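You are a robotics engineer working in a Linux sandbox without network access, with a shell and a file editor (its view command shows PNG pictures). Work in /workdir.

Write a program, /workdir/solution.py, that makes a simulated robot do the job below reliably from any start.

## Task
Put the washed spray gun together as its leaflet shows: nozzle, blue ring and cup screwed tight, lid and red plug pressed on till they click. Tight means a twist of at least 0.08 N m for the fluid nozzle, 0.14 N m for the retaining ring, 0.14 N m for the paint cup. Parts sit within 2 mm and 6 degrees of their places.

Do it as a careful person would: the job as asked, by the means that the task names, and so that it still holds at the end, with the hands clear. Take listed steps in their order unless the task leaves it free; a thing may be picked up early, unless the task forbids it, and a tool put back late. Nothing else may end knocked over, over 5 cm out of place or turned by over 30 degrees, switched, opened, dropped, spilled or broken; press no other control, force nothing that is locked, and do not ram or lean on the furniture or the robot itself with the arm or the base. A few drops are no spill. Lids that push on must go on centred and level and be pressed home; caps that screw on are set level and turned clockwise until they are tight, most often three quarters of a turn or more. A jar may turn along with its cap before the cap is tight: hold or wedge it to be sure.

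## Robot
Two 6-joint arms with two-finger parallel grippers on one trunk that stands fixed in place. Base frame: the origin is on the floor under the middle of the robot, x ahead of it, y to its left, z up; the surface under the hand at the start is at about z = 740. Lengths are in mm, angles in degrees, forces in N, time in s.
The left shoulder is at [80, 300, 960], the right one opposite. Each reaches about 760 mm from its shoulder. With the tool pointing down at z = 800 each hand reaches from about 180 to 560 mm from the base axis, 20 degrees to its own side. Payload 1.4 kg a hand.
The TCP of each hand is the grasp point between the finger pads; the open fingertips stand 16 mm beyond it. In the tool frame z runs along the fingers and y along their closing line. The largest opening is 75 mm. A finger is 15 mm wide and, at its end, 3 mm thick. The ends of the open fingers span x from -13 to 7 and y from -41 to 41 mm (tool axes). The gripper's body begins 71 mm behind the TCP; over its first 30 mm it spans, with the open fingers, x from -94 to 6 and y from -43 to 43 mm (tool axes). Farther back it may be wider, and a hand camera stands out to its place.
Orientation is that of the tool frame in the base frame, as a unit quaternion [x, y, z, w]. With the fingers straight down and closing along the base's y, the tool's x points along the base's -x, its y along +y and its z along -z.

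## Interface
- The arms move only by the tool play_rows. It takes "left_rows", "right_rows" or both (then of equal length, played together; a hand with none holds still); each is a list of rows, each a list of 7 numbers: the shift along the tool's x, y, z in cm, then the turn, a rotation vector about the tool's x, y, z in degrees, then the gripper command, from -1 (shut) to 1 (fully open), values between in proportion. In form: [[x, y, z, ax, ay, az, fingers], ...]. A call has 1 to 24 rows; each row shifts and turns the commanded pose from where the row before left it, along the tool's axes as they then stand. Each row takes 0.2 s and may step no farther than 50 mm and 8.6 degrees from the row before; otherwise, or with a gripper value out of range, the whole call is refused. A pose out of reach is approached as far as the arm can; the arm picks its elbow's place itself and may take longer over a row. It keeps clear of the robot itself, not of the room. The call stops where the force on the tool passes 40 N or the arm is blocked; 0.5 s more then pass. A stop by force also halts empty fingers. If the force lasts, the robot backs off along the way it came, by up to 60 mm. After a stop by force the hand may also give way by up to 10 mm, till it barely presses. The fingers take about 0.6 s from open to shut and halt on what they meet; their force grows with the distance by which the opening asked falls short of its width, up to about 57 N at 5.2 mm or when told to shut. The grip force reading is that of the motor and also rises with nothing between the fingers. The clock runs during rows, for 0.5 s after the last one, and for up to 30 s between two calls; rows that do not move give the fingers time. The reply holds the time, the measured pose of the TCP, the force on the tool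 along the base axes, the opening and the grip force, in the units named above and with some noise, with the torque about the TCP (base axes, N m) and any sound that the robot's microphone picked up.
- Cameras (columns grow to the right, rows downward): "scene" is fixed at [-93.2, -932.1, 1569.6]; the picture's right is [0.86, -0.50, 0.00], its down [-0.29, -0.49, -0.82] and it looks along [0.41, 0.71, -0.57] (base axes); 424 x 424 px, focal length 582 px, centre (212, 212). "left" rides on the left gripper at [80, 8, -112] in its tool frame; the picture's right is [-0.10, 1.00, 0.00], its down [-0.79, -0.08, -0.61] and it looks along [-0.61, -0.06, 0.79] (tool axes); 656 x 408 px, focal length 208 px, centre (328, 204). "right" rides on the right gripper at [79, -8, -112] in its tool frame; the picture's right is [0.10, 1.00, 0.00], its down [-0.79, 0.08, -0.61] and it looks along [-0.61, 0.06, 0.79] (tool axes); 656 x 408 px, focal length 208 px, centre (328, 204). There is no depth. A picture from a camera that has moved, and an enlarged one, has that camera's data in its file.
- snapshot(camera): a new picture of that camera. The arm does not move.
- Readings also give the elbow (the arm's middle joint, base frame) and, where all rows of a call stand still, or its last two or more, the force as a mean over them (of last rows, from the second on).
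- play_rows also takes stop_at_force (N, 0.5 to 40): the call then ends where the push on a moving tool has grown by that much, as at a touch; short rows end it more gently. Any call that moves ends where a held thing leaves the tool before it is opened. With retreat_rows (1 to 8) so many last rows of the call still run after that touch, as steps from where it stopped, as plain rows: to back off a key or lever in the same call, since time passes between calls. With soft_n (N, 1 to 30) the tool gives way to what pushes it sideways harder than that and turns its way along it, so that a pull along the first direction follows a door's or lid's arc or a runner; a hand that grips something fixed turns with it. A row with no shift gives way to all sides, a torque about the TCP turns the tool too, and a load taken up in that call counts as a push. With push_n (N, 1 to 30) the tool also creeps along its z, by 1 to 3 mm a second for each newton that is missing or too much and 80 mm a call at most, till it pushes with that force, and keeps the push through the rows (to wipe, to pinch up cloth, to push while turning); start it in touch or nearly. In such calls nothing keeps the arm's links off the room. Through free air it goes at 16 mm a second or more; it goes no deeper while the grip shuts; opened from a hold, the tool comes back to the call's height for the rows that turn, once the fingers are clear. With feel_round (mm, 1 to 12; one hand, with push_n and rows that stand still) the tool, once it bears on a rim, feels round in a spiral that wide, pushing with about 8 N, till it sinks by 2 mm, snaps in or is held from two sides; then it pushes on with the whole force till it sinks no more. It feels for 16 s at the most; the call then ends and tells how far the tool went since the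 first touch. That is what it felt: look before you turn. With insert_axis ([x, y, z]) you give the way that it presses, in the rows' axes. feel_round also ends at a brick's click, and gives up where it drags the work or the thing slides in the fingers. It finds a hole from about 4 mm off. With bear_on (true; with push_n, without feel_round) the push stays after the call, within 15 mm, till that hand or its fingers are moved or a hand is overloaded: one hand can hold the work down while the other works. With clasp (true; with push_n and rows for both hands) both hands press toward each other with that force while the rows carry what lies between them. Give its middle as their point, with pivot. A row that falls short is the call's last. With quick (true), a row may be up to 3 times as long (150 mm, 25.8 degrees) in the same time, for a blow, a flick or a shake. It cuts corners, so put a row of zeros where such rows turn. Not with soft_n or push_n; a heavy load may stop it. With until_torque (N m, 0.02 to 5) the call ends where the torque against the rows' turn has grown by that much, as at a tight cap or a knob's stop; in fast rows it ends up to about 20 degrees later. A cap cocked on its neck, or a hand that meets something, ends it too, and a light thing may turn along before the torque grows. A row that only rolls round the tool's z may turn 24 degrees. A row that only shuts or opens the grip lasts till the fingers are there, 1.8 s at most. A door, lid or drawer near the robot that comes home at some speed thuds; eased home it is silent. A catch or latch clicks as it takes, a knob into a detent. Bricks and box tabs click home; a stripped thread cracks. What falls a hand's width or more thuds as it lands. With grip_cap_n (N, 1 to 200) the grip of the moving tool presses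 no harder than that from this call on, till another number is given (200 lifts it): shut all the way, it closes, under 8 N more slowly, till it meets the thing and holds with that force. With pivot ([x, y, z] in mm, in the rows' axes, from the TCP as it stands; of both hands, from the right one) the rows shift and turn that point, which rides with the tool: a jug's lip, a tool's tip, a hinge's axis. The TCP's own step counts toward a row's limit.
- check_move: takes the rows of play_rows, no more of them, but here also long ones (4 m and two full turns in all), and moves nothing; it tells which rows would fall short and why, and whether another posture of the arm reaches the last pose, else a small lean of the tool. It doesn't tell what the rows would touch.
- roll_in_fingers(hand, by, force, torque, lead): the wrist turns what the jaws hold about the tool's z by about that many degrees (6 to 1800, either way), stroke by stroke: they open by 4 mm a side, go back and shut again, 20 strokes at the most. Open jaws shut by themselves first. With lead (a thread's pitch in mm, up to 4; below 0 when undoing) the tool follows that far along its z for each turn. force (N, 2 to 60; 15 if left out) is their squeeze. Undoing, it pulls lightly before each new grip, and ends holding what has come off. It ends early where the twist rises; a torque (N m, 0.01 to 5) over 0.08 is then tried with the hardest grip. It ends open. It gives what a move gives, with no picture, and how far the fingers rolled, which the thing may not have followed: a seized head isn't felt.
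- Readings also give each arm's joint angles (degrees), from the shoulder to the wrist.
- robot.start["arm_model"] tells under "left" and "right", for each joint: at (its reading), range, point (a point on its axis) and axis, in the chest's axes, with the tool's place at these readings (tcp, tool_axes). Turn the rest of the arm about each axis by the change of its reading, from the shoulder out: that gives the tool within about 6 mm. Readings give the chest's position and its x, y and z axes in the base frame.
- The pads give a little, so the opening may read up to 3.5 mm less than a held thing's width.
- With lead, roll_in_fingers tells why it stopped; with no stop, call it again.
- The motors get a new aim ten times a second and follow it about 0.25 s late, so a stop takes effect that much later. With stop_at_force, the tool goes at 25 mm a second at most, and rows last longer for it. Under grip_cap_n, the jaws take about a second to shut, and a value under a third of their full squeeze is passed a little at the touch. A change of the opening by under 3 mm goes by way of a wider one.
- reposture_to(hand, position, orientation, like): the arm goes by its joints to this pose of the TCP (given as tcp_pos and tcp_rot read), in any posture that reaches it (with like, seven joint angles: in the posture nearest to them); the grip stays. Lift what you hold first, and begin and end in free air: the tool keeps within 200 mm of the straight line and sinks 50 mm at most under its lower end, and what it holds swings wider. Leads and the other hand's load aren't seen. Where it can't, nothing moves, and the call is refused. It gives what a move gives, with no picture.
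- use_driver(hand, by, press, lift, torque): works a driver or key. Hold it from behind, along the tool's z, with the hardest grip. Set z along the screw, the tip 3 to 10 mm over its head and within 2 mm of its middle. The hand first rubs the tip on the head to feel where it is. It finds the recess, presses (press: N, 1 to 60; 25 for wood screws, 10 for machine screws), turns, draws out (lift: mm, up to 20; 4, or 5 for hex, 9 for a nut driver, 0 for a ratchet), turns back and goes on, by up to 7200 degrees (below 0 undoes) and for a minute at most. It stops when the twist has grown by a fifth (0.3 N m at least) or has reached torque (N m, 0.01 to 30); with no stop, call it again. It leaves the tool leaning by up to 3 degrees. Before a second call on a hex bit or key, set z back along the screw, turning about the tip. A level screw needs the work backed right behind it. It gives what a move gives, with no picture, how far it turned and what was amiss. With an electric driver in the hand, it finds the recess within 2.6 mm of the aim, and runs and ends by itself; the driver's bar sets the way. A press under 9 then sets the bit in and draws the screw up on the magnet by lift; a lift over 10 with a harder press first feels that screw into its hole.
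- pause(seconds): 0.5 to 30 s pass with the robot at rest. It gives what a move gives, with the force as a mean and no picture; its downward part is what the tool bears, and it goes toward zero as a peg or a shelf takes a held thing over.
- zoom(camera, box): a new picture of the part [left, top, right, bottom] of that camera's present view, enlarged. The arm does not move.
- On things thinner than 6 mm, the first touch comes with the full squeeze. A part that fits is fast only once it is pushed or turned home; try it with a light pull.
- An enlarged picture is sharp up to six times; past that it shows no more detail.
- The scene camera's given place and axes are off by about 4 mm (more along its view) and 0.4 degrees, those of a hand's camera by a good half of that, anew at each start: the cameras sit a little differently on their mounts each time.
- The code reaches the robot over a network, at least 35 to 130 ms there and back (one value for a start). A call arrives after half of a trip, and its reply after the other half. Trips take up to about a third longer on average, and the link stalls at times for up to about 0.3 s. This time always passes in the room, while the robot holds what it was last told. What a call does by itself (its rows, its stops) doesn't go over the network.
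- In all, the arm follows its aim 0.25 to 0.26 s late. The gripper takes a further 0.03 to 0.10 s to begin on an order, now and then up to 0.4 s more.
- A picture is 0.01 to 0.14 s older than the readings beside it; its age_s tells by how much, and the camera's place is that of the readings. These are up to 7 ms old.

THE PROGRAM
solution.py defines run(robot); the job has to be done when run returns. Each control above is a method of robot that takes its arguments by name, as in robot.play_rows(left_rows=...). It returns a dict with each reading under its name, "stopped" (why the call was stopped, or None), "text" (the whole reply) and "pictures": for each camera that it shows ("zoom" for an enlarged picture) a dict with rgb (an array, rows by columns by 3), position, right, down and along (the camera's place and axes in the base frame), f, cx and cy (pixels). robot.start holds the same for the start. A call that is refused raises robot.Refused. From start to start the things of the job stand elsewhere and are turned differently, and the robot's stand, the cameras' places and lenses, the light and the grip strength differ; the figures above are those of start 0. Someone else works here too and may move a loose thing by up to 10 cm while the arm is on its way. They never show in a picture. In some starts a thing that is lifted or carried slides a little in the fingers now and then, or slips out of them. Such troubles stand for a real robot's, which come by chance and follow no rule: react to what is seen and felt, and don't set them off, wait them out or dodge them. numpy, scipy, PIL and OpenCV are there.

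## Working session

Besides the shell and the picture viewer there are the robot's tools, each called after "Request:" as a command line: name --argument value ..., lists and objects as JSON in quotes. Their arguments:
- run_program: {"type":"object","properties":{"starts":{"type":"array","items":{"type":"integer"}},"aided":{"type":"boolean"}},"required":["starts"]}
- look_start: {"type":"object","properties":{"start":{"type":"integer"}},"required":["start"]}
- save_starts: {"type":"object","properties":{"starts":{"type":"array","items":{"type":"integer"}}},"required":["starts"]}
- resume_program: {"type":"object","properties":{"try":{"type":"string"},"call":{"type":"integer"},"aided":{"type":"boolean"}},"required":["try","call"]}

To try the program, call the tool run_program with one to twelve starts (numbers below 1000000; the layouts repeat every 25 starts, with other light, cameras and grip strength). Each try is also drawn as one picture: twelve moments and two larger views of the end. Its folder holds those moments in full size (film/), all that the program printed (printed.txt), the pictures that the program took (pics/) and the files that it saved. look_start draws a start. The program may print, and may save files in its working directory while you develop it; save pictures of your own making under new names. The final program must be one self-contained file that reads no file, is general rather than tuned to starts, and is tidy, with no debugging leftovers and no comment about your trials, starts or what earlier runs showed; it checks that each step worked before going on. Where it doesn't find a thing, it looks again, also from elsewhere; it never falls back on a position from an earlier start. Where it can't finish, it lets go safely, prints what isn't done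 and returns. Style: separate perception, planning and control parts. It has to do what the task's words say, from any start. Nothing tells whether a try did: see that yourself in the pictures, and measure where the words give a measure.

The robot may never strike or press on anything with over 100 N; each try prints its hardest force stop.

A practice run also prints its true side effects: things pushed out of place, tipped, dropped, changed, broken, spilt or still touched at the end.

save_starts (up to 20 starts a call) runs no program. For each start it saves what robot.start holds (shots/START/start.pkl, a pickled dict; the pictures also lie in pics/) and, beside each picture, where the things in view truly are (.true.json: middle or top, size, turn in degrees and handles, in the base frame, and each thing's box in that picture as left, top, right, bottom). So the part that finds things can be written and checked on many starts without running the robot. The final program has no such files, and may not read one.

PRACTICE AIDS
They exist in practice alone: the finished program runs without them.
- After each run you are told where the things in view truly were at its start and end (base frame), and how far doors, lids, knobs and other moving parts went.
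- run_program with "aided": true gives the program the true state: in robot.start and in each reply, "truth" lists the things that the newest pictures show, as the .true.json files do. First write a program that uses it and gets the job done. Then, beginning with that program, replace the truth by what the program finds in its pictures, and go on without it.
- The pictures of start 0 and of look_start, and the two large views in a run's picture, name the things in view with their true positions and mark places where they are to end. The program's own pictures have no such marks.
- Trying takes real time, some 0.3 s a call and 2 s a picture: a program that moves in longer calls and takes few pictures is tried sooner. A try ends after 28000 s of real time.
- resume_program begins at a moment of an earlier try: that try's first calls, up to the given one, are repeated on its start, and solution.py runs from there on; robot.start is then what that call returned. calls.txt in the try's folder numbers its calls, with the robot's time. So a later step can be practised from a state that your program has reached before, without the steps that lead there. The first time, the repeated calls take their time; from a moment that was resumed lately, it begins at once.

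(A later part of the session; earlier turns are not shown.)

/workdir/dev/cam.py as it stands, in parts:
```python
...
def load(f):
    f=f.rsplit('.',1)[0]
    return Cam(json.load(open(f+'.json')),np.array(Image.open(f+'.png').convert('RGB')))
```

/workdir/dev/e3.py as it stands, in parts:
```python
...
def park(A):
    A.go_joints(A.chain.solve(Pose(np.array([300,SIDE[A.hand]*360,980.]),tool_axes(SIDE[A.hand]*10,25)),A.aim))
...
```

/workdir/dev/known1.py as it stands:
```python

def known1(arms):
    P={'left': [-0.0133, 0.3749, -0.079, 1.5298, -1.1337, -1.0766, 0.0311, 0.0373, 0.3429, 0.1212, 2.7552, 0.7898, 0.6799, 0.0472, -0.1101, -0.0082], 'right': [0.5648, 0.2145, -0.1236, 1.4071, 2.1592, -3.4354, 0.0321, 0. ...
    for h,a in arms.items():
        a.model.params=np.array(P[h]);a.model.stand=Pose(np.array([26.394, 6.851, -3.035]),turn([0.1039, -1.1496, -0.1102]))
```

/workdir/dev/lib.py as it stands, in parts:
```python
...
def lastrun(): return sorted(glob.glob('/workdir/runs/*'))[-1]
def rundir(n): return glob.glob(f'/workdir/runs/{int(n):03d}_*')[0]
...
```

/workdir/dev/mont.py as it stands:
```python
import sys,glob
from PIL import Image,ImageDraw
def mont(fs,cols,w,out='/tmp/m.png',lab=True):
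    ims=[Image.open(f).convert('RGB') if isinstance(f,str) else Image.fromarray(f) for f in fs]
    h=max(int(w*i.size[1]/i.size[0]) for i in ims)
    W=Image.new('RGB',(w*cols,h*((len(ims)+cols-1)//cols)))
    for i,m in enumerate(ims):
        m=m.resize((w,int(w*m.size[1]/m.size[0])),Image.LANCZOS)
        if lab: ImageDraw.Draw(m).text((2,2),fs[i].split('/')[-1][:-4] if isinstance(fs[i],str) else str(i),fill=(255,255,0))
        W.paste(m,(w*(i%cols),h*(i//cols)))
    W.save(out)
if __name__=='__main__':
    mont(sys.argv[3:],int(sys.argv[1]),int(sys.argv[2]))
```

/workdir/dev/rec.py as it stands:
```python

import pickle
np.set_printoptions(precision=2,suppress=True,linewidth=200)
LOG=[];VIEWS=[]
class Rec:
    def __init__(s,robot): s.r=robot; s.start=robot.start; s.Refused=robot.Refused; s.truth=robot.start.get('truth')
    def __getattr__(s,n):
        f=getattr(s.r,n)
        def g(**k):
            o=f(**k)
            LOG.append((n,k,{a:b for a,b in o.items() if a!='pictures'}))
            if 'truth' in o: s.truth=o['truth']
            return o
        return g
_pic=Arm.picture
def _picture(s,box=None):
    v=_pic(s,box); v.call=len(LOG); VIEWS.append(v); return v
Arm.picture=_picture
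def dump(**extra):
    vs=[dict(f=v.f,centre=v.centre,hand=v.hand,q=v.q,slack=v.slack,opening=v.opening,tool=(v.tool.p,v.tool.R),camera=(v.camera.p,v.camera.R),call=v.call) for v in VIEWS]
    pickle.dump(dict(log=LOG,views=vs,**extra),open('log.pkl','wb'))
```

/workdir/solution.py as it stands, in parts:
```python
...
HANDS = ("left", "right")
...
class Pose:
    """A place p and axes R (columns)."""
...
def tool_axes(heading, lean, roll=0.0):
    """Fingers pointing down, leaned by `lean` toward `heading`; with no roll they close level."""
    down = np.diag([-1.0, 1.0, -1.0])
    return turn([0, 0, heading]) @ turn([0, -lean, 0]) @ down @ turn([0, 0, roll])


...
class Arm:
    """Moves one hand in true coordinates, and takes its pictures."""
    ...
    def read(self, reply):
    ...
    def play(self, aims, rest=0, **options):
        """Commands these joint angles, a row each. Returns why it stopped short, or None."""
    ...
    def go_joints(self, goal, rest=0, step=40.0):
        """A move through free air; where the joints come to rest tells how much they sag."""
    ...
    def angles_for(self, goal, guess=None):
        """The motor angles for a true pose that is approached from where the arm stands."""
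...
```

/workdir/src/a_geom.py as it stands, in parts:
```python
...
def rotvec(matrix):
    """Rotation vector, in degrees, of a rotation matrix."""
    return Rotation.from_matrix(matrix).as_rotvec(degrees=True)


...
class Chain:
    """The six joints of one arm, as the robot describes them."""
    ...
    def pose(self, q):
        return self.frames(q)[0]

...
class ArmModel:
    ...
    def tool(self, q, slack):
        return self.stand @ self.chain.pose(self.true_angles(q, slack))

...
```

View /tmp/m.png

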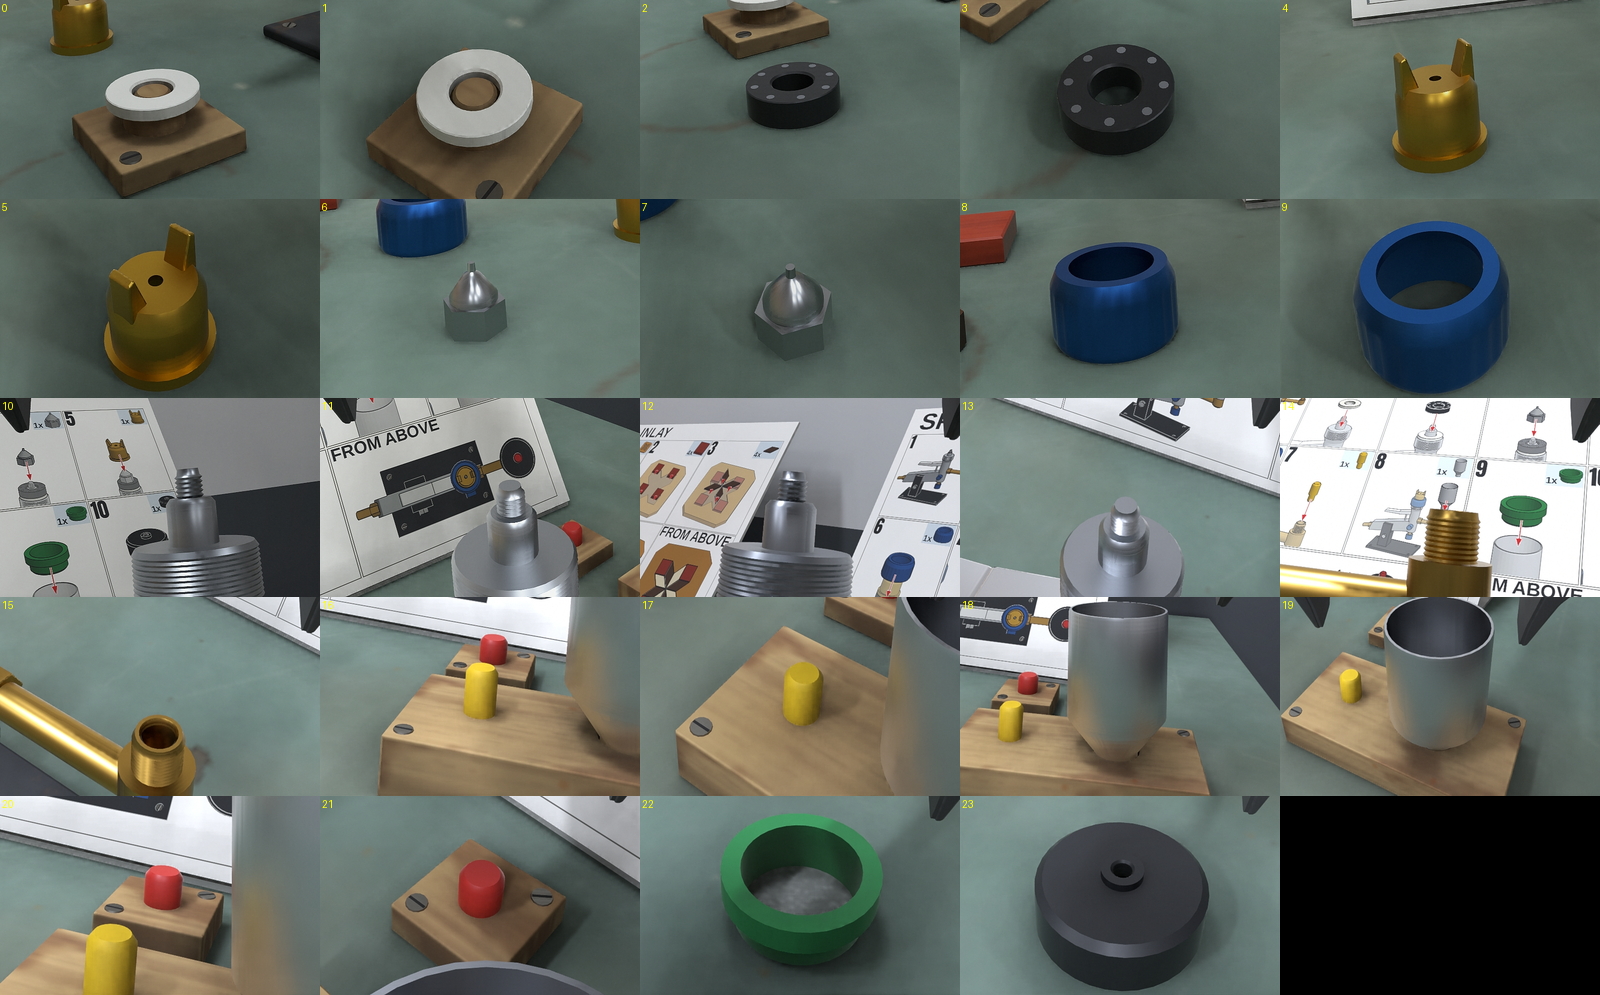

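```bash
cd /workdir; cat runs/010*/printed.txt | tail -16; cat > /tmp/a.py <<'E'
import sys;sys.path.insert(0,'/workdir/dev')
from lib import *
st=pickle.load(open('shots/1/start.pkl','rb'))
c=Chain(st,'left');print(c.range.T,c.points,c.axes,c.tool.p,sep='\n')
D=pickle.load(open(rundir(10)+'/log.pkl','rb'))
print(D['log'][40][2]['text'])
E
python3 /tmp/a.py
```

```text
sag [ 0.01  0.03 -0.26  0.22 -0.25 -0.05]
6 None [402.48 258.91 746.44] [ 1.7 -0.2  0.3] e [-0.32  0.33 -0.29  0.   -0.44 -0.59] tau [ 0.02 -0.44 -0.84 -0.42 -0.05  0.02]
10 None [405.46 258.34 743.83] [-2.6  1.1  1.4] e [-0.17  0.29 -0.15 -0.27 -0.03 -0.45] tau [-0.28  0.07  0.88  0.43  0.14 -0.02]
14 None [404.29 259.2  740.73] [-2.  -0.4  6.3] e [-0.4   0.67  0.02 -0.49 -0.24 -0.53] tau [ 0.21 -1.58 -0.49 -0.19 -0.08  0.06]
18 None [403.77 259.16 738.55] [-15.1   0.9  31.9] e [-0.26  1.2   0.04 -1.14 -0.78 -0.54] tau [ 0.32 -7.04 -0.12  0.1   0.1   0.02]
22 stopped in row 3 (left hand): the force on the tool passed its limit at 47 N (the readings are from after the stop); the commanded pose is now the measured one [404.38 259.46 739.65] [-11.4   1.1  22.5] e [0. 0. 0. 0. 0. 0.] tau [ 0.13 -4.76  0.31  0.31  0.15 -0.07]
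26 stopped in row 2 (left hand): the force on the tool passed its limit at 43 N (the readings are from after the stop); the commanded pose is now the measured one [404.52 259.49 740.15] [-5.9 -1.1 15.9] e [0. 0. 0. 0. 0. 0.] tau [ 0.63 -3.85 -0.86 -0.3  -0.17  0.05]
30 stopped in row 2 (left hand): the force on the tool passed its limit at 51 N (the readings are from after the stop); the commanded pose is now the measured one [404.7  259.56 740.13] [-6.3  0.  16.1] e [0. 0. 0. 0. 0. 0.] tau [ 0.31 -3.76 -0.61 -0.17 -0.02 -0.03]
34 stopped in row 2 (left hand): the force on the tool passed its limit at 46 N (the readings are from after the stop); the commanded pose is now the measured one [404.61 259.38 740.13] [-6.1 -0.4 13.6] e [0. 0. 0. 0. 0. 0.] tau [ 0.39 -3.04 -0.22 -0.01 -0.06  0.02]
[ 0.14 -0.18 -0.02  0.34  0.09 -0.31]
stopped in row 6 (left hand): the force on the tool changed by as much as was asked; the commanded pose now lies on the row's line, as far along as the tool got [402.38 259.12 741.07] [-0.7  0.7  0.2]
[402.37 259.02 741.07] [-0.5 -0.2  2.1]
[-2.85 -0.11 -0.15] [ 0.1  0.6 -3.3]
[-1.04  1.18  1.42] [ 2.6  0.2 -2.5]
[-0.52  0.6   1.25] [-0.5  0.1  2.6]
[-2.12  1.25 -0.81] [ 0.6  0.1 -3.1]
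[[-148.  -88.    2.  -88.    2. -118.]
 [ 173.  118.  175.   88.  178.  118.]]
[[  60.   300.   919.1]
 [  80.   300.   960. ]
 [ 200.   300.2 1195.1]
 [ 442.6  300.6 1125.9]
 [ 482.6  300.7 1052.2]
 [ 443.4  300.4 1016.7]]
[[ 0.    0.   -1.  ]
 [-0.    1.    0.  ]
 [-0.    1.    0.  ]
 [-0.    1.    0.  ]
 [ 1.    0.    0.01]
 [-0.01  0.    1.  ]]
[400.4 300.  885.3]
t: 45.8
left_tcp_pos: [475.0, -66.1, 985.1]
left_tcp_rot: [0.314, 0.883, -0.118, 0.33]
left_force: [4.3, -4.8, 1.4]
left_wrist_torque: [0.02, 0.02, 0.04]
left_opening: 74.9
left_gripper_force: 0.1
left_joint angles: [41.8, 36.7, 0.0, 61.6, 40.7, 91.6, 2.0]
left_elbow: [193.0, 182.0, 1172.0]
right_tcp_pos: [300.2, -359.7, 981.5]
right_tcp_rot: [0.084, 0.973, -0.018, 0.214]
right_force: [1.0, 0.8, 0.5]
right_wrist_torque: [-0.01, 0.01, -0.07]
right_opening: 74.9
right_gripper_force: 0.1
right_joint angles: [-14.6, -18.9, 0.0, 120.8, 53.4, 88.0, -4.2]
right_elbow: [-3.1, -284.0, 1210.0]
left joints allow a turn about the tool's z of: [120.0, -120.0]
chest position: [-0.0, 0.0, 960.0]
chest axes: [[1.0, 0.0, 0.0], [0.0, 1.0, 0.0], [0.0, 0.0, 1.0]]
```

```bash
cd /workdir; cat dev/e5run.py; cat runs/009*/printed.txt | head -40 | cut -c1-250; cat runs/010*/printed.txt | head -9 | cut -c1-250; python3 -c "import matplotlib" 
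```

```text
def goto(A,p,hd,ln,ro=0):
    q=A.model.motor_angles(Pose(np.array(p,float),tool_axes(hd,ln,ro)),A.aim);r=A.go_joints(q,1);print(q,r)
def run(robot):
    R=Rec(robot);arms={h:Arm(R,h) for h in HANDS};L,A=arms['left'],arms['right'];known1(arms)
    park(A);park(L)
    L.grip=-0.2
    goto(L,[330,20,930],-80,30);goto(A,[300,-120,900],60,55)
    A.picture_of(L.tool.out([-10,0,-20]),60);A.picture_of(L.tool.out([20,0,-80]),120);T1=(L.tool.p,L.tool.R,L.opening)
    goto(A,[300,-200,900],40,55)
    goto(L,[400,60,960],-25,25);goto(A,[330,-60,940],60,55)
    A.picture_of(L.tool.out([-10,0,-20]),60);A.picture_of(L.tool.out([20,0,-80]),120);T2=(L.tool.p,L.tool.R,L.opening)
    L.picture_of(L.tool.out([0,0,0]),40)
    park(A);park(L);goto(L,[300,30,860],0,45);L.picture_of(np.array([474,-20,830.]),130)
    dump(T=[T1,T2])
[ 42.98  11.55 104.39  36.93  72.72 -31.61] None
[ 23.3  -22.16 155.12  -3.74  58.45 -19.05] None
[  8.55 -37.59 161.98   3.32  62.67 -15.51] None
[36.87 17.85 88.79 46.68 95.52 12.27] None
[ 33.03 -12.78 139.66  -0.77  65.9  -12.07] None
[ 61.8   10.99 126.43  15.22 129.    54.58] None
[ 1.1  0.7 -0.3] 10 [-0.21 -0.43  0.5 ] [-0.3 -0.1  2.1]
[ 0.1 -2.6 -0.6] 5 [ 0.14  0.21 -0.75] [-0.1 -0.2  1.1] [ 0.1 -0.4  2.6] [ 0.4 -0.9  1.7] [ 0.4 -0.6  2.4]
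[ 1.  -1.  -1.2] 10 [ 3.27 -2.4   3.82] [ 2.3 -0.7  1.8]
[ 1.9  1.3 -0.8] 10 [1.38 0.62 1.37] [ 0.9  0.1 -0.7] [ 1.8 -0.6 -0.4] [ 0.6 -0.7  0.9] [-0.2 -0.1 -2.8]
[ 0.4  1.  -0.6] 4 [-0.04 -0.27  0.2 ] [ 2.3 -0.8  1.9]
[ 1.5 -0.5 -2.4] 7 [ 0.03  0.21 -0.23] [ 0.6 -0.8 -0.6] [ 1.1  0.3 -0.9] [ 0.8 -0.4  0.3] [ 1.3 -1.2  1.6]
[-0.2  0.9 -1.6] 6 [ 0.   -0.2   0.38] [ 0.  -0.4  0.7]
[ 2.  -0.8 -1.1] 4 [ 0.24 -0.07 -0.48] [ 0.4  1.3 -3.4] [ 0.6  1.2 -4. ] [ 1.4 -0.1  0.1] [ 0.8  0.2 -1. ]
sag [ 0.01  0.03 -0.26  0.22 -0.25 -0.05]Traceback (most recent call last):
  File "<string>", line 1, in <module>
    import matplotlib
ModuleNotFoundError: No module named 'matplotlib'
```

```bash
cd /workdir; cat > dev/e7run.py <<'E'
def run(robot):
    R=Rec(robot);arms={h:Arm(R,h) for h in HANDS};L,A=arms['left'],arms['right'];known1(arms)
    park(A);rng=np.random.default_rng(0);T=[]
    g=Pose(np.array([470,-45,990.]),tool_axes(-41,38))
    L.go_joints(L.angles_for(g));q0=L.aim.copy()
    seq=list(np.arange(0,2,.05))+list(np.arange(2,-2,-.05))+list(np.arange(-2,0,.1))
    for d in seq:
        L.play([q0+d]);T.append((L.aim.copy(),L.q.copy(),L.force,L.torque))
    for k in range(100):
        L.play([q0+rng.normal(size=6)*.5]);T.append((L.aim.copy(),L.q.copy(),L.force,L.torque))
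        if k%10==0: L.play([L.aim],rest=4);T.append((L.aim.copy(),L.q.copy(),L.force,L.torque))
    dump(T=T)
E
cat src/*.py dev/rec.py dev/e3.py dev/known1.py dev/e7run.py > solution.py
cat > dev/plot.py <<'E'
import numpy as np,cv2
from PIL import Image
COL=[(200,0,0),(0,140,0),(0,0,220),(200,120,0),(150,0,150),(0,150,150),(0,0,0)]
def plot(series,title='',size=(520,300),dots=False):
    im=np.full((size[1],size[0],3),255,np.uint8)
    X=np.concatenate([np.asarray(s[0],float) for s in series]);Y=np.concatenate([np.asarray(s[1],float) for s in series])
    x0,x1,y0,y1=np.nanmin(X),np.nanmax(X)+1e-9,np.nanmin(Y),np.nanmax(Y)+1e-9
    f=lambda x,y:np.c_[50+(np.asarray(x)-x0)/(x1-x0)*(size[0]-60),size[1]-22-(np.asarray(y)-y0)/(y1-y0)*(size[1]-42)].astype(int)
    for t in np.linspace(0,1,5):
        x,y=x0+t*(x1-x0),y0+t*(y1-y0);a=f([x,x0],[y0,y])
        cv2.line(im,(a[0,0],20),(a[0,0],size[1]-22),(225,225,225));cv2.line(im,(50,a[1,1]),(size[0]-10,a[1,1]),(225,225,225))
        cv2.putText(im,f'{x:.4g}',(a[0,0]-22,size[1]-6),0,.38,(0,0,0));cv2.putText(im,f'{y:.3g}',(1,a[1,1]+3),0,.38,(0,0,0))
    for i,s in enumerate(series):
        P=f(s[0],s[1])
        if not dots: cv2.polylines(im,[P.reshape(-1,1,2)],False,COL[i%7],1,cv2.LINE_AA)
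        for p in P: cv2.circle(im,tuple(p.tolist()),2 if dots else 1,COL[i%7],-1)
    cv2.putText(im,title,(60,14),0,.45,(0,0,0));return im
def sheet(ims,cols,out='/tmp/m.png'):
    ims=ims+[ims[0]*0+255]*(-len(ims)%cols)
    Image.fromarray(np.vstack([np.hstack(ims[i:i+cols]) for i in range(0,len(ims),cols)])).save(out)
E
```

```text
(no output)
```

Request:
run_program --starts '[1]'

```text
start 1: the program ran to its end; ended at 226 s after 252 calls; force stops 0; side effects: none; picture: runs/011_start1/film.png
truly, at the start (base frame, mm): head gasket middle [455.0, 142.0, 758.0], turned -90.0 degrees; air baffle middle [381.0, 163.0, 744.0], turned -104.0 degrees; air cap middle [569.0, 129.0, 757.0], turned -80.0 degrees; stick filter middle [535.0, -235.0, 765.0], turned -90.0 degrees; paint strainer middle [331.0, -219.0, 750.0], turned -86.0 degrees; fluid nozzle middle [511.0, 225.0, 751.0], turned -83.0 degrees; retaining ring middle [605.0, 232.0, 752.0], turned -81.0 degrees; paint cup middle [535.0, -290.0, 790.0], turned -90.0 degrees; cup lid middle [360.0, -335.0, 751.0], turned -95.0 degrees; vent plug middle [620.0, -225.0, 755.0], turned -90.0 degrees; holly diamond middle [500.0, 300.0, 746.0], turned -7.0 degrees; walnut diamond middle [495.0, 370.0, 746.0], turned 5.0 degrees; walnut diamond middle [610.0, 300.0, 746.0], turned 3.0 degrees; holly diamond middle [605.0, 370.0, 746.0], turned -4.0 degrees; padauk square middle [705.0, 295.0, 746.0], turned -95.0 degrees; candle stand top middle [590.0, 545.0, 753.0], turned -90.0 degrees
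truly, at the end (base frame, mm): head gasket middle [455.0, 142.0, 758.0], turned -90.0 degrees; air baffle middle [381.0, 163.0, 744.0], turned -104.0 degrees; air cap middle [569.0, 129.0, 757.0], turned -80.0 degrees; stick filter middle [535.0, -235.0, 765.0], turned -90.0 degrees; paint strainer middle [331.0, -219.0, 750.0], turned -86.0 degrees; fluid nozzle middle [511.0, 225.0, 751.0], turned -83.0 degrees; retaining ring middle [605.0, 232.0, 752.0], turned -81.0 degrees; paint cup middle [535.0, -290.0, 790.0], turned -90.0 degrees; cup lid middle [360.0, -335.0, 751.0], turned -95.0 degrees; vent plug middle [620.0, -225.0, 755.0], turned -90.0 degrees; spray gun leaflet middle [785.0, -71.0, 873.0], turned -96.0 degrees; holly diamond middle [500.0, 300.0, 746.0], turned -7.0 degrees; walnut diamond middle [610.0, 300.0, 746.0], turned 3.0 degrees
```

```bash
cd /workdir; cat > /tmp/a.py <<'E'
import sys;sys.path.insert(0,'/workdir/dev')
from lib import *
from plot import *
D=pickle.load(open(rundir(11)+'/log.pkl','rb'));T=D['T']
A=np.array([t[0] for t in T]);Q=np.array([t[1] for t in T]);n=140
ims=[plot([(A[:n,j],Q[:n,j]-A[:n,j])],f'J{j+1} q-aim vs aim') for j in range(6)]
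ims+=[plot([(A[n+1:,j]-Q[n:-1,j],Q[n+1:,j]-A[n+1:,j])],f'J{j+1} q-aim vs aim-qbefore',dots=True) for j in range(6)]
sheet(ims,3)
E
python3 /tmp/a.py
```

```text
(no output)
```

View /tmp/m.png

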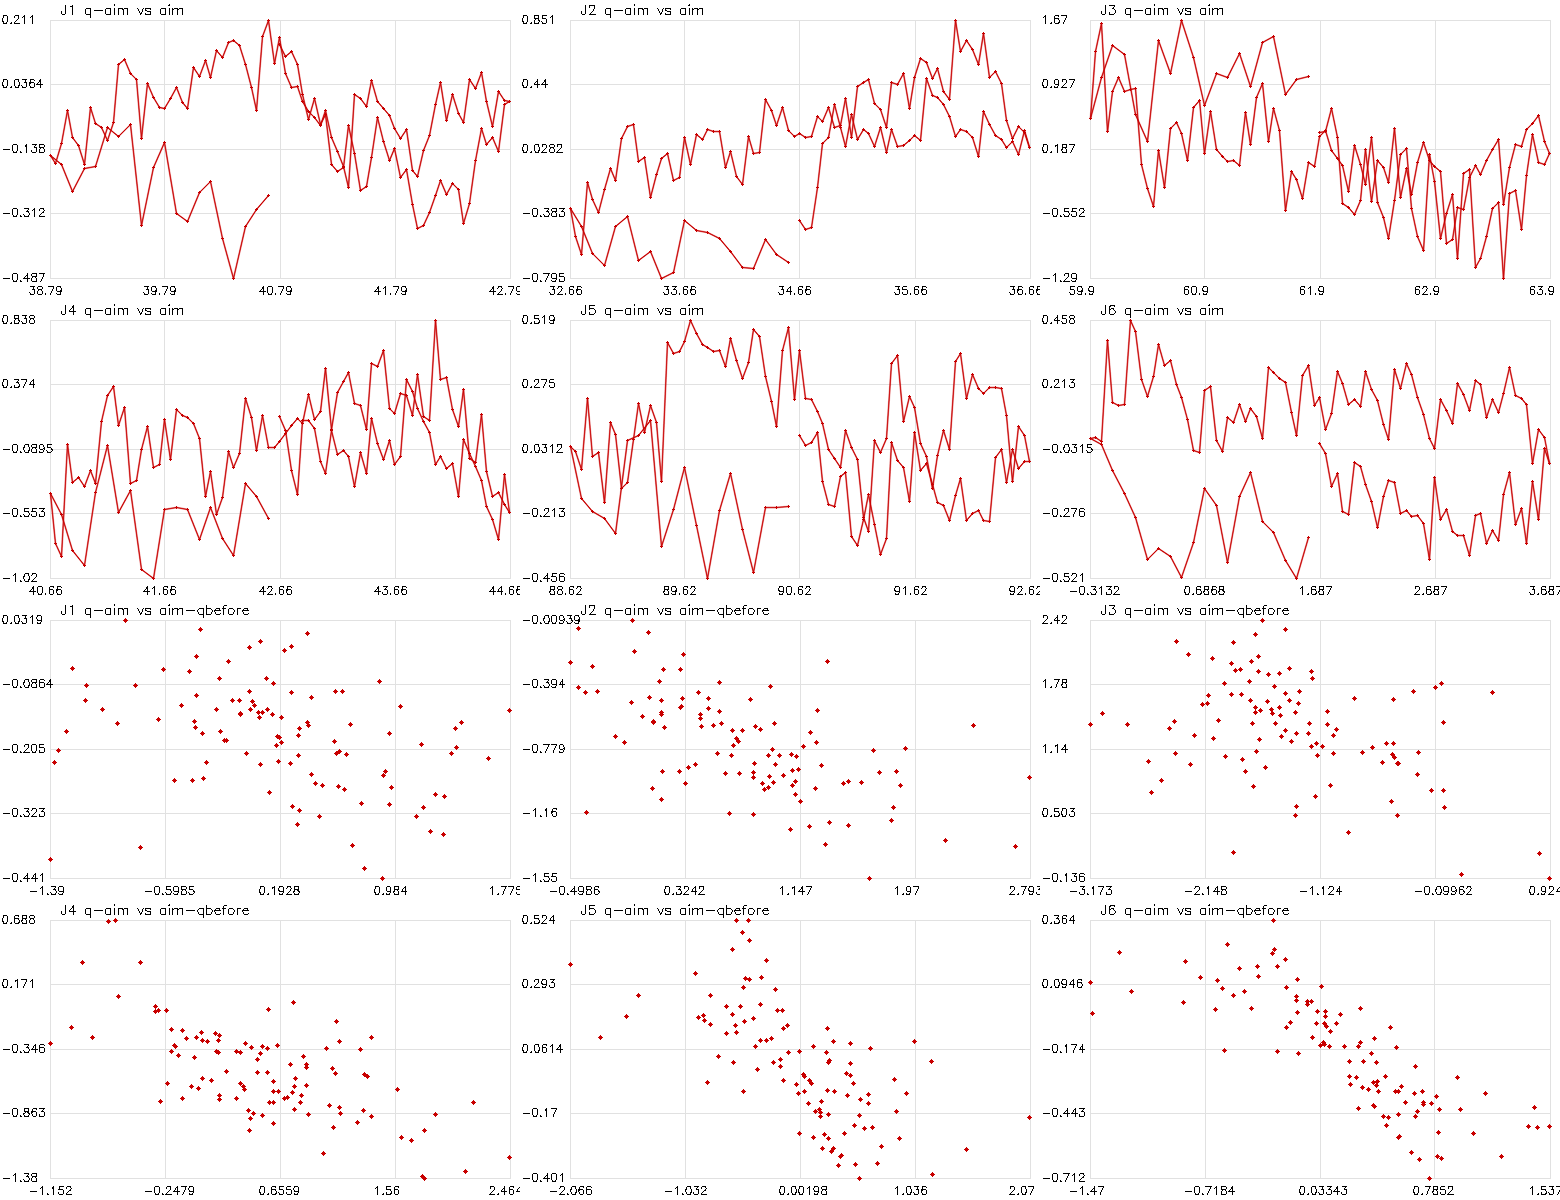

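```bash
cd /workdir; cat > /tmp/a.py <<'E'
import sys;sys.path.insert(0,'/workdir/dev')
from lib import *
from plot import *
st=pickle.load(open('shots/1/start.pkl','rb'));c=Chain(st,'left')
D=pickle.load(open(rundir(11)+'/log.pkl','rb'));T=D['T']
A=np.array([t[0] for t in T]);Q=np.array([t[1] for t in T]);n=np.arange(len(A))
E=np.array([np.r_[c.pose(q).p-c.pose(a).p,rotvec(c.pose(q).R@c.pose(a).R.T)] for a,q in zip(A,Q)])
ims=[plot([(n,E[:,j])],'xyzabc'[j]) for j in range(6)]
ims+=[plot([(n[:140],Q[:140,j]),(n[:140],A[:140,j])],f'J{j+1}') for j in range(6)]
sheet(ims,3)
print(D['log'][20][1],D['log'][21][1])
E
python3 /tmp/a.py; sed -n 20,23p runs/011*/calls.txt
```

```text
{'left_rows': [[0.08154527928963944, -0.03392225687834412, 0.04660804936580689, -0.025746437561690174, 0.14792378775706336, -0.006795510500764234, 0.9973333333333334]]} {'left_rows': [[0.08149324471362433, -0.0338661052624758, 0.0465854217810147, -0.025976633657301698, 0.14785668199459862, -0.006584864699453113, 0.9973333333333334]]}
20 20.4 s play_rows
21 21.3 s play_rows
22 22.1 s play_rows
23 22.9 s play_rows
```

View /tmp/m.png

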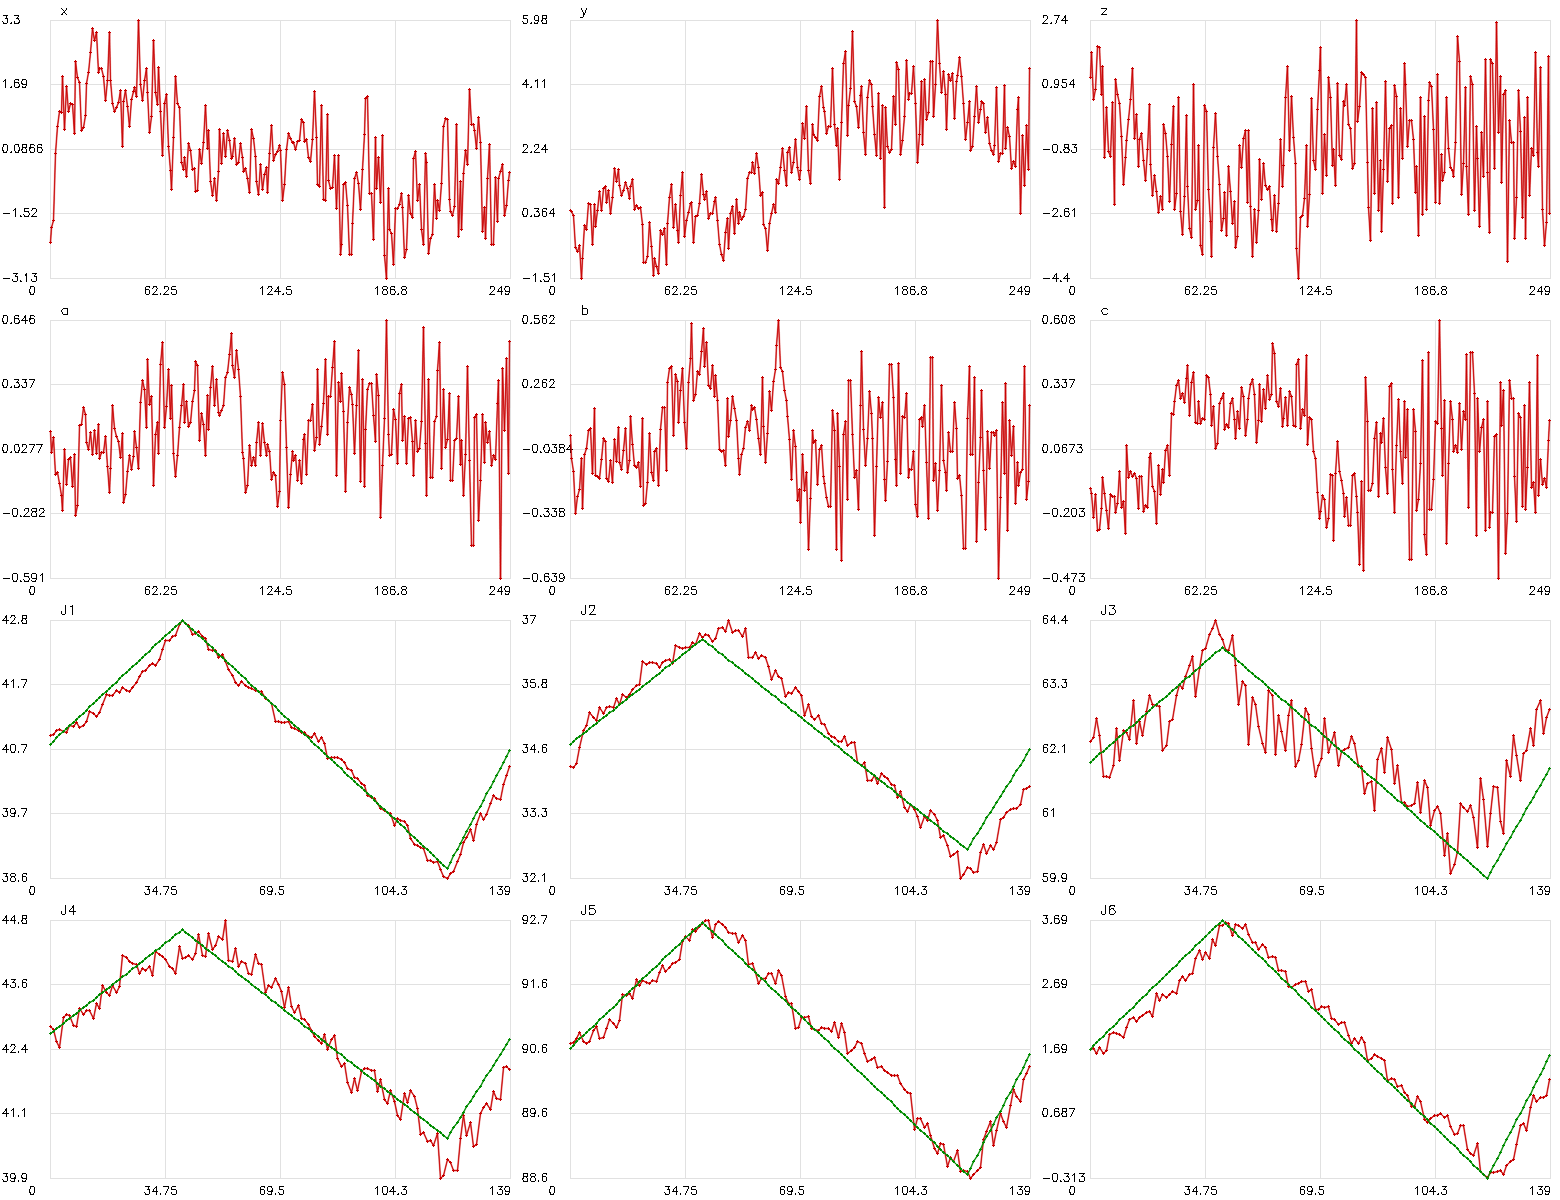

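```bash
cd /workdir; cat >> /tmp/a.py <<'E'
same=[i for i in range(1,len(A)) if np.allclose(A[i],A[i-1])]
print('rest');print(np.array([np.r_[E[i]-E[i-1],Q[i]-Q[i-1]] for i in same]))
print('stair');print(np.c_[E[50:80],(Q[50:80]-Q[49:79]),np.array([t[2] for t in T[50:80]])])
E
python3 /tmp/a.py | tail -44
```

```text
{'left_rows': [[0.08154527928963944, -0.03392225687834412, 0.04660804936580689, -0.025746437561690174, 0.14792378775706336, -0.006795510500764234, 0.9973333333333334]]} {'left_rows': [[0.08149324471362433, -0.0338661052624758, 0.0465854217810147, -0.025976633657301698, 0.14785668199459862, -0.006584864699453113, 0.9973333333333334]]}
rest
[[-0.1  -0.   -0.1  -0.    0.    0.    0.01 -0.02  0.06 -0.04  0.01  0.01]
 [-0.2   0.5  -0.9   0.    0.    0.   -0.03 -0.16  0.46 -0.3  -0.02 -0.02]
 [ 0.   -0.1   0.1  -0.04 -0.1   0.01  0.02 -0.09  0.17 -0.18  0.05  0.  ]
 [ 0.    0.1  -0.   -0.   -0.   -0.   -0.01 -0.02  0.03 -0.01 -0.01 -0.01]
 [-0.1  -0.   -0.1   0.    0.   -0.    0.01 -0.02  0.06 -0.04  0.01  0.01]
 [-0.1  -0.   -0.1  -0.11 -0.   -0.07 -0.03 -0.11  0.23 -0.2  -0.13 -0.02]
 [ 0.1   0.2  -0.2   0.    0.    0.   -0.03 -0.02  0.08 -0.06 -0.02 -0.02]
 [-0.1   0.1  -0.1   0.    0.    0.   -0.   -0.04  0.09 -0.05 -0.   -0.  ]
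 [-0.   -0.1   0.   -0.   -0.   -0.    0.01  0.02 -0.03  0.01  0.01  0.01]
 [-0.    0.2  -0.2   0.05  0.14  0.02 -0.03  0.11 -0.19  0.22 -0.05  0.03]]
stair
[[ 1.29 -0.24 -3.2   0.36  0.15  0.3   0.    0.04 -0.12  0.07  0.    0.    0.1  -1.   -0.8 ]
 [ 1.79 -0.07 -2.16  0.31  0.16  0.26 -0.12  0.01 -0.37  0.18 -0.14 -0.12 -1.    0.9  -1.5 ]
 [ 2.09 -1.1   0.09  0.13 -0.14  0.36  0.05 -0.12 -0.3  -0.06  0.12  0.08  0.4  -0.5   0.2 ]
 [ 1.49  0.06 -1.87  0.46  0.27  0.42 -0.11  0.15 -0.15  0.38 -0.08 -0.04  1.9  -2.4  -0.7 ]
 [ 0.49  0.83 -3.02  0.24  0.33  0.21 -0.13 -0.56  1.07 -0.77 -0.38 -0.17  1.3  -2.4   0.8 ]
 [ 0.89  1.19 -3.28  0.28  0.35  0.34 -0.09  0.   -0.09 -0.02  0.02  0.01  0.1   0.4  -2.4 ]
 [ 2.79 -0.04  0.96 -0.15  0.02  0.39 -0.12  0.1  -1.03  0.26 -0.14 -0.01 -4.4   3.5  -2.3 ]
 [ 1.5   0.62 -2.5   0.1   0.31  0.18 -0.04 -0.12  0.68 -0.34 -0.17 -0.2   2.5  -2.5  -0.2 ]
 [ 1.2  -0.12 -2.26  0.16  0.28  0.18  0.06  0.05 -0.27  0.09  0.07 -0.   -1.    1.1  -1.8 ]
 [ 2.11 -0.47 -0.72  0.    0.09  0.27 -0.07 -0.02 -0.34 -0.03  0.   -0.01 -3.7   3.2  -2.7 ]
 [ 1.01  0.89 -3.49  0.43  0.23  0.17 -0.02 -0.17  0.61 -0.2   0.09 -0.24  6.4  -6.    1.5 ]
 [-0.08  1.54 -3.76  0.54  0.34  0.19 -0.01 -0.25  0.26 -0.02 -0.01 -0.01  4.2  -3.8   2.  ]
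 [ 1.23 -0.3   0.38  0.13  0.08  0.19 -0.03  0.17 -1.15  0.37 -0.15  0.04 -4.1   3.4  -2.5 ]
 [ 1.44  0.15  0.21  0.23 -0.04  0.37 -0.03 -0.12  0.11 -0.16  0.2   0.01  5.2  -4.3   2.2 ]
 [ 0.15  0.4  -1.96  0.41  0.27  0.37  0.01 -0.04  0.27 -0.03 -0.08  0.04 -0.6   0.5  -2.2 ]
 [-0.44  0.64 -2.83  0.17  0.38  0.29 -0.12 -0.34  0.64 -0.53 -0.33 -0.01  7.   -5.9   1.9 ]
 [-0.93  0.69 -3.8   0.33  0.54  0.16 -0.03  0.06 -0.12  0.13 -0.1  -0.15  0.8  -1.7   0.  ]
 [ 0.38 -0.47 -0.78  0.01  0.19  0.24 -0.04 -0.01 -0.59 -0.03 -0.    0.03 -2.2   2.1  -2.5 ]
 [ 1.9   0.28  0.15 -0.11  0.22  0.07 -0.3   0.1  -0.48  0.17 -0.4  -0.32  4.   -3.2   1.6 ]
 [ 1.21  0.32 -1.03 -0.    0.32  0.09  0.01 -0.07  0.18 -0.11  0.    0.01 -1.3   0.4  -0.9 ]
 [ 1.13  0.65 -1.81  0.13  0.31  0.26 -0.01 -0.07  0.12 -0.13  0.17  0.04  3.5  -4.1   1.8 ]
 [-0.25  1.49 -3.08  0.24  0.41  0.28 -0.01 -0.38  0.7  -0.32 -0.01 -0.01  4.6  -4.1   1.4 ]
 [-0.43  0.93 -2.76  0.34  0.52  0.3   0.02  0.19 -0.59  0.39  0.01  0.02  0.6  -0.3  -1.6 ]
 [-0.11  0.76 -2.05  0.15  0.35  0.15 -0.09 -0.22  0.17 -0.36 -0.19 -0.18  5.3  -4.9   0.9 ]
 [-0.59  0.99 -3.23  0.26  0.46  0.17 -0.03 -0.07  0.17 -0.11 -0.02 -0.02  3.8  -4.2   1.2 ]
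 [ 0.23  0.22 -1.31  0.14  0.26  0.16 -0.03  0.08 -0.58  0.13 -0.02 -0.07 -2.4   1.5  -1.6 ]
 [ 0.05  0.35 -2.    0.15  0.24  0.26 -0.02 -0.14  0.25 -0.26  0.05  0.03  3.6  -3.9   1.8 ]
 [-0.42  0.38 -2.88  0.26  0.35  0.28 -0.01 -0.02  0.03 -0.01 -0.01 -0.01  3.4  -3.9   1.8 ]
 [-0.4   0.7  -2.27  0.31  0.21  0.19 -0.05 -0.17  0.04 -0.1  -0.   -0.21  5.   -5.1   1.7 ]
 [-0.97  0.83 -3.56  0.45  0.3   0.11 -0.01 -0.06  0.18 -0.11 -0.05 -0.11 -1.2  -0.1  -0.8 ]]
```

```bash
cd /workdir; cat >> /tmp/a.py <<'E'
off=len(D['log'])-len(T)
print('raw')
for i in range(52,70):
    r=D['log'][off+i][2];print(np.array(r['left_joint angles'])[Chain.USED],Q[i],A[i],r['left_tcp_pos'],c.pose(A[i]).p,r['left_elbow'])
E
python3 /tmp/a.py | tail -18
```

```text
[42.2 36.8 62.  44.7 92.4  3.3] [42.23 36.71 62.23 44.47 92.41  3.3 ] [42.19 36.06 63.3  44.06 92.02  3.09] [460.7, -57.6, 973.7] [458.61 -56.5  973.61] [191.9, 180.0, 1171.0]
[42.1 36.7 62.3 44.7 92.3  3.2] [42.12 36.86 62.08 44.85 92.33  3.27] [42.14 36.01 63.25 44.01 91.97  3.04] [460.6, -56.4, 972.6] [459.11 -56.46 974.47] [192.1, 181.0, 1171.8]
[41.9 36.3 63.2 44.  91.9  3.1] [41.98 36.3  63.15 44.08 91.95  3.1 ] [42.09 35.96 63.2  43.96 91.92  2.99] [460.1, -55.6, 972.3] [459.61 -56.43 975.32] [191.0, 182.1, 1173.0]
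[41.9 36.3 63.1 44.  91.9  3.1] [41.89 36.3  63.06 44.05 91.97  3.11] [42.04 35.91 63.15 43.91 91.87  2.94] [461.0, -55.2, 972.9] [460.11 -56.39 976.18] [191.0, 182.1, 1173.0]
[41.8 36.3 62.2 44.2 91.8  3. ] [41.77 36.4  62.03 44.31 91.83  3.1 ] [41.99 35.86 63.1  43.86 91.82  2.89] [463.4, -56.4, 978.0] [460.61 -56.36 977.04] [192.0, 182.1, 1173.1]
[41.8 36.2 62.8 43.9 91.7  2.9] [41.74 36.29 62.72 43.96 91.65  2.9 ] [41.94 35.81 63.05 43.81 91.77  2.84] [462.6, -55.7, 975.4] [461.1  -56.32 977.9 ] [191.1, 182.9, 1173.0]
[41.8 36.3 62.6 43.9 91.8  2.9] [41.8  36.34 62.44 44.05 91.72  2.9 ] [41.89 35.76 63.   43.76 91.72  2.79] [462.8, -56.4, 976.5] [461.6  -56.28 978.76] [191.1, 182.9, 1173.0]
[41.7 36.3 62.1 44.  91.7  2.9] [41.73 36.31 62.11 44.02 91.72  2.89] [41.84 35.71 62.95 43.71 91.67  2.74] [464.2, -56.7, 978.9] [462.09 -56.23 979.63] [192.2, 183.0, 1173.1]
[41.7 36.1 62.8 43.8 91.7  2.7] [41.7  36.14 62.71 43.82 91.81  2.66] [41.79 35.66 62.9  43.66 91.62  2.69] [463.6, -55.3, 977.0] [462.59 -56.19 980.49] [191.0, 183.0, 1173.0]
[41.7 35.9 63.  43.8 91.8  2.7] [41.69 35.89 62.97 43.81 91.8   2.65] [41.74 35.61 62.85 43.61 91.57  2.64] [463.0, -54.6, 977.6] [463.08 -56.14 981.36] [190.9, 184.0, 1174.0]
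[41.7 36.  62.1 44.  91.8  2.7] [41.66 36.07 61.83 44.18 91.66  2.69] [41.69 35.56 62.8  43.56 91.52  2.59] [464.8, -56.4, 982.6] [463.57 -56.1  982.22] [190.9, 184.0, 1174.0]
[41.6 35.9 62.  44.  91.8  2.7] [41.63 35.95 61.94 44.01 91.85  2.7 ] [41.64 35.51 62.75 43.51 91.47  2.54] [465.5, -55.9, 983.3] [464.06 -56.05 983.09] [190.9, 184.0, 1174.0]
[41.6 35.9 62.2 44.  91.8  2.7] [41.63 35.91 62.2  43.99 91.78  2.74] [41.59 35.46 62.7  43.46 91.42  2.49] [464.7, -55.6, 982.0] [464.55 -56.   983.96] [190.9, 184.0, 1174.0]
[41.5 35.5 62.9 43.4 91.4  2.6] [41.51 35.57 62.85 43.46 91.44  2.73] [41.54 35.41 62.65 43.41 91.37  2.44] [464.6, -55.3, 982.0] [465.04 -55.94 984.83] [190.0, 185.0, 1175.0]
[41.5 35.5 62.9 43.4 91.3  2.6] [41.49 35.64 62.73 43.58 91.34  2.58] [41.49 35.36 62.6  43.36 91.32  2.39] [464.6, -55.2, 981.9] [465.53 -55.89 985.7 ] [190.0, 185.0, 1175.0]
[41.4 35.6 62.2 43.5 91.3  2.6] [41.44 35.63 62.14 43.55 91.34  2.61] [41.44 35.31 62.55 43.31 91.27  2.34] [466.4, -56.3, 985.8] [466.02 -55.83 986.58] [190.0, 185.0, 1175.0]
[41.2 35.6 61.9 43.6 91.   2.3] [41.14 35.73 61.66 43.72 90.94  2.29] [41.39 35.26 62.5  43.26 91.22  2.29] [468.4, -55.5, 987.6] [466.5  -55.77 987.45] [191.1, 185.9, 1175.0]
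[41.2 35.7 61.9 43.6 91.   2.3] [41.15 35.66 61.85 43.61 90.94  2.3 ] [41.34 35.21 62.45 43.21 91.17  2.24] [468.2, -55.4, 987.3] [466.99 -55.71 988.33] [190.9, 185.1, 1175.0]
```

```bash
cd /workdir; cat > dev/e7run.py <<'E'
def run(robot):
    R=Rec(robot);arms={h:Arm(R,h) for h in HANDS};L,A=arms['left'],arms['right'];known1(arms)
    park(A);rng=np.random.default_rng(0);T=[]
    g=Pose(np.array([470,-45,990.]),tool_axes(-41,38))
    L.go_joints(L.angles_for(g))
    def go(tag,rows,**k):
        r=R.play_rows(left_rows=[list(map(float,x))+[1.] for x in rows],**k);L.read(r)
        T.append((tag,np.array(rows,float),np.array(r['left_tcp_pos']),np.array(r['left_tcp_rot']),L.q.copy(),L.force,r['t']))
    Z=[0]*6
    for k in range(15): go('zero',[Z])
    for k in range(25): go('tiny',[[1e-4*(-1)**k,0,0,0,0,0]])
    for k in range(25): go('0.1',[[1e-2*(-1)**k,0,0,0,0,0]])
    for k in range(25): go('0.5',[[5e-2*(-1)**k,0,0,0,0,0]])
    for k in range(25): go('0.5+rest',[[5e-2*(-1)**k,0,0,0,0,0]]+[Z]*4)
    for k in range(25): go('back',[[.5,0,0,0,0,0],Z]+[[-.05,0,0,0,0,0]]*10)
    for k in range(25): go('roll',[[0,0,0,0,0,.1*(-1)**k]])
    for k in range(25): go('stop',[[5e-2*(-1)**k,0,0,0,0,0]],stop_at_force=30)
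    dump(T=T)
E
cat src/*.py dev/rec.py dev/e3.py dev/known1.py dev/e7run.py > solution.py
```

```text
(no output)
```

Request:
run_program --starts '[1]'

```text
start 1: the program ran to its end; ended at 239 s after 192 calls; force stops 0; side effects: none; picture: runs/012_start1/film.png
truly, at the start (base frame, mm): head gasket middle [455.0, 142.0, 758.0], turned -90.0 degrees; air baffle middle [381.0, 163.0, 744.0], turned -104.0 degrees; air cap middle [569.0, 129.0, 757.0], turned -80.0 degrees; stick filter middle [535.0, -235.0, 765.0], turned -90.0 degrees; paint strainer middle [331.0, -219.0, 750.0], turned -86.0 degrees; fluid nozzle middle [511.0, 225.0, 751.0], turned -83.0 degrees; retaining ring middle [605.0, 232.0, 752.0], turned -81.0 degrees; paint cup middle [535.0, -290.0, 790.0], turned -90.0 degrees; cup lid middle [360.0, -335.0, 751.0], turned -95.0 degrees; vent plug middle [620.0, -225.0, 755.0], turned -90.0 degrees; holly diamond middle [500.0, 300.0, 746.0], turned -7.0 degrees; walnut diamond middle [495.0, 370.0, 746.0], turned 5.0 degrees; walnut diamond middle [610.0, 300.0, 746.0], turned 3.0 degrees; holly diamond middle [605.0, 370.0, 746.0], turned -4.0 degrees; padauk square middle [705.0, 295.0, 746.0], turned -95.0 degrees; candle stand top middle [590.0, 545.0, 753.0], turned -90.0 degrees
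truly, at the end (base frame, mm): head gasket middle [455.0, 142.0, 758.0], turned -90.0 degrees; air baffle middle [381.0, 163.0, 744.0], turned -104.0 degrees; air cap middle [569.0, 129.0, 757.0], turned -80.0 degrees; stick filter middle [535.0, -235.0, 765.0], turned -90.0 degrees; paint strainer middle [331.0, -219.0, 750.0], turned -86.0 degrees; fluid nozzle middle [511.0, 225.0, 751.0], turned -83.0 degrees; retaining ring middle [605.0, 232.0, 752.0], turned -81.0 degrees; paint cup middle [535.0, -290.0, 790.0], turned -90.0 degrees; cup lid middle [360.0, -335.0, 751.0], turned -95.0 degrees; vent plug middle [620.0, -225.0, 755.0], turned -90.0 degrees; spray gun leaflet middle [785.0, -71.0, 873.0], turned -96.0 degrees; holly diamond middle [500.0, 300.0, 746.0], turned -7.0 degrees; walnut diamond middle [610.0, 300.0, 746.0], turned 3.0 degrees
```

```bash
cd /workdir; cat > /tmp/a.py <<'E'
import sys;sys.path.insert(0,'/workdir/dev')
from lib import *
from plot import *
D=pickle.load(open(lastrun()+'/log.pkl','rb'));T=D['T']
P=np.array([t[2] for t in T]);Q=np.array([t[4] for t in T]);n=np.arange(len(P));tags=[t[0] for t in T]
def ser(Y): return [(n[[x==g for x in tags]],Y[[x==g for x in tags]]) for g in dict.fromkeys(tags)]
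sheet([plot(ser(P[:,j]-P[0,j]),'xyz'[j]) for j in range(3)]+[plot(ser(Q[:,j]-Q[0,j]),f'J{j+1}') for j in range(6)],3)
E
python3 /tmp/a.py
```

```text
(no output)
```

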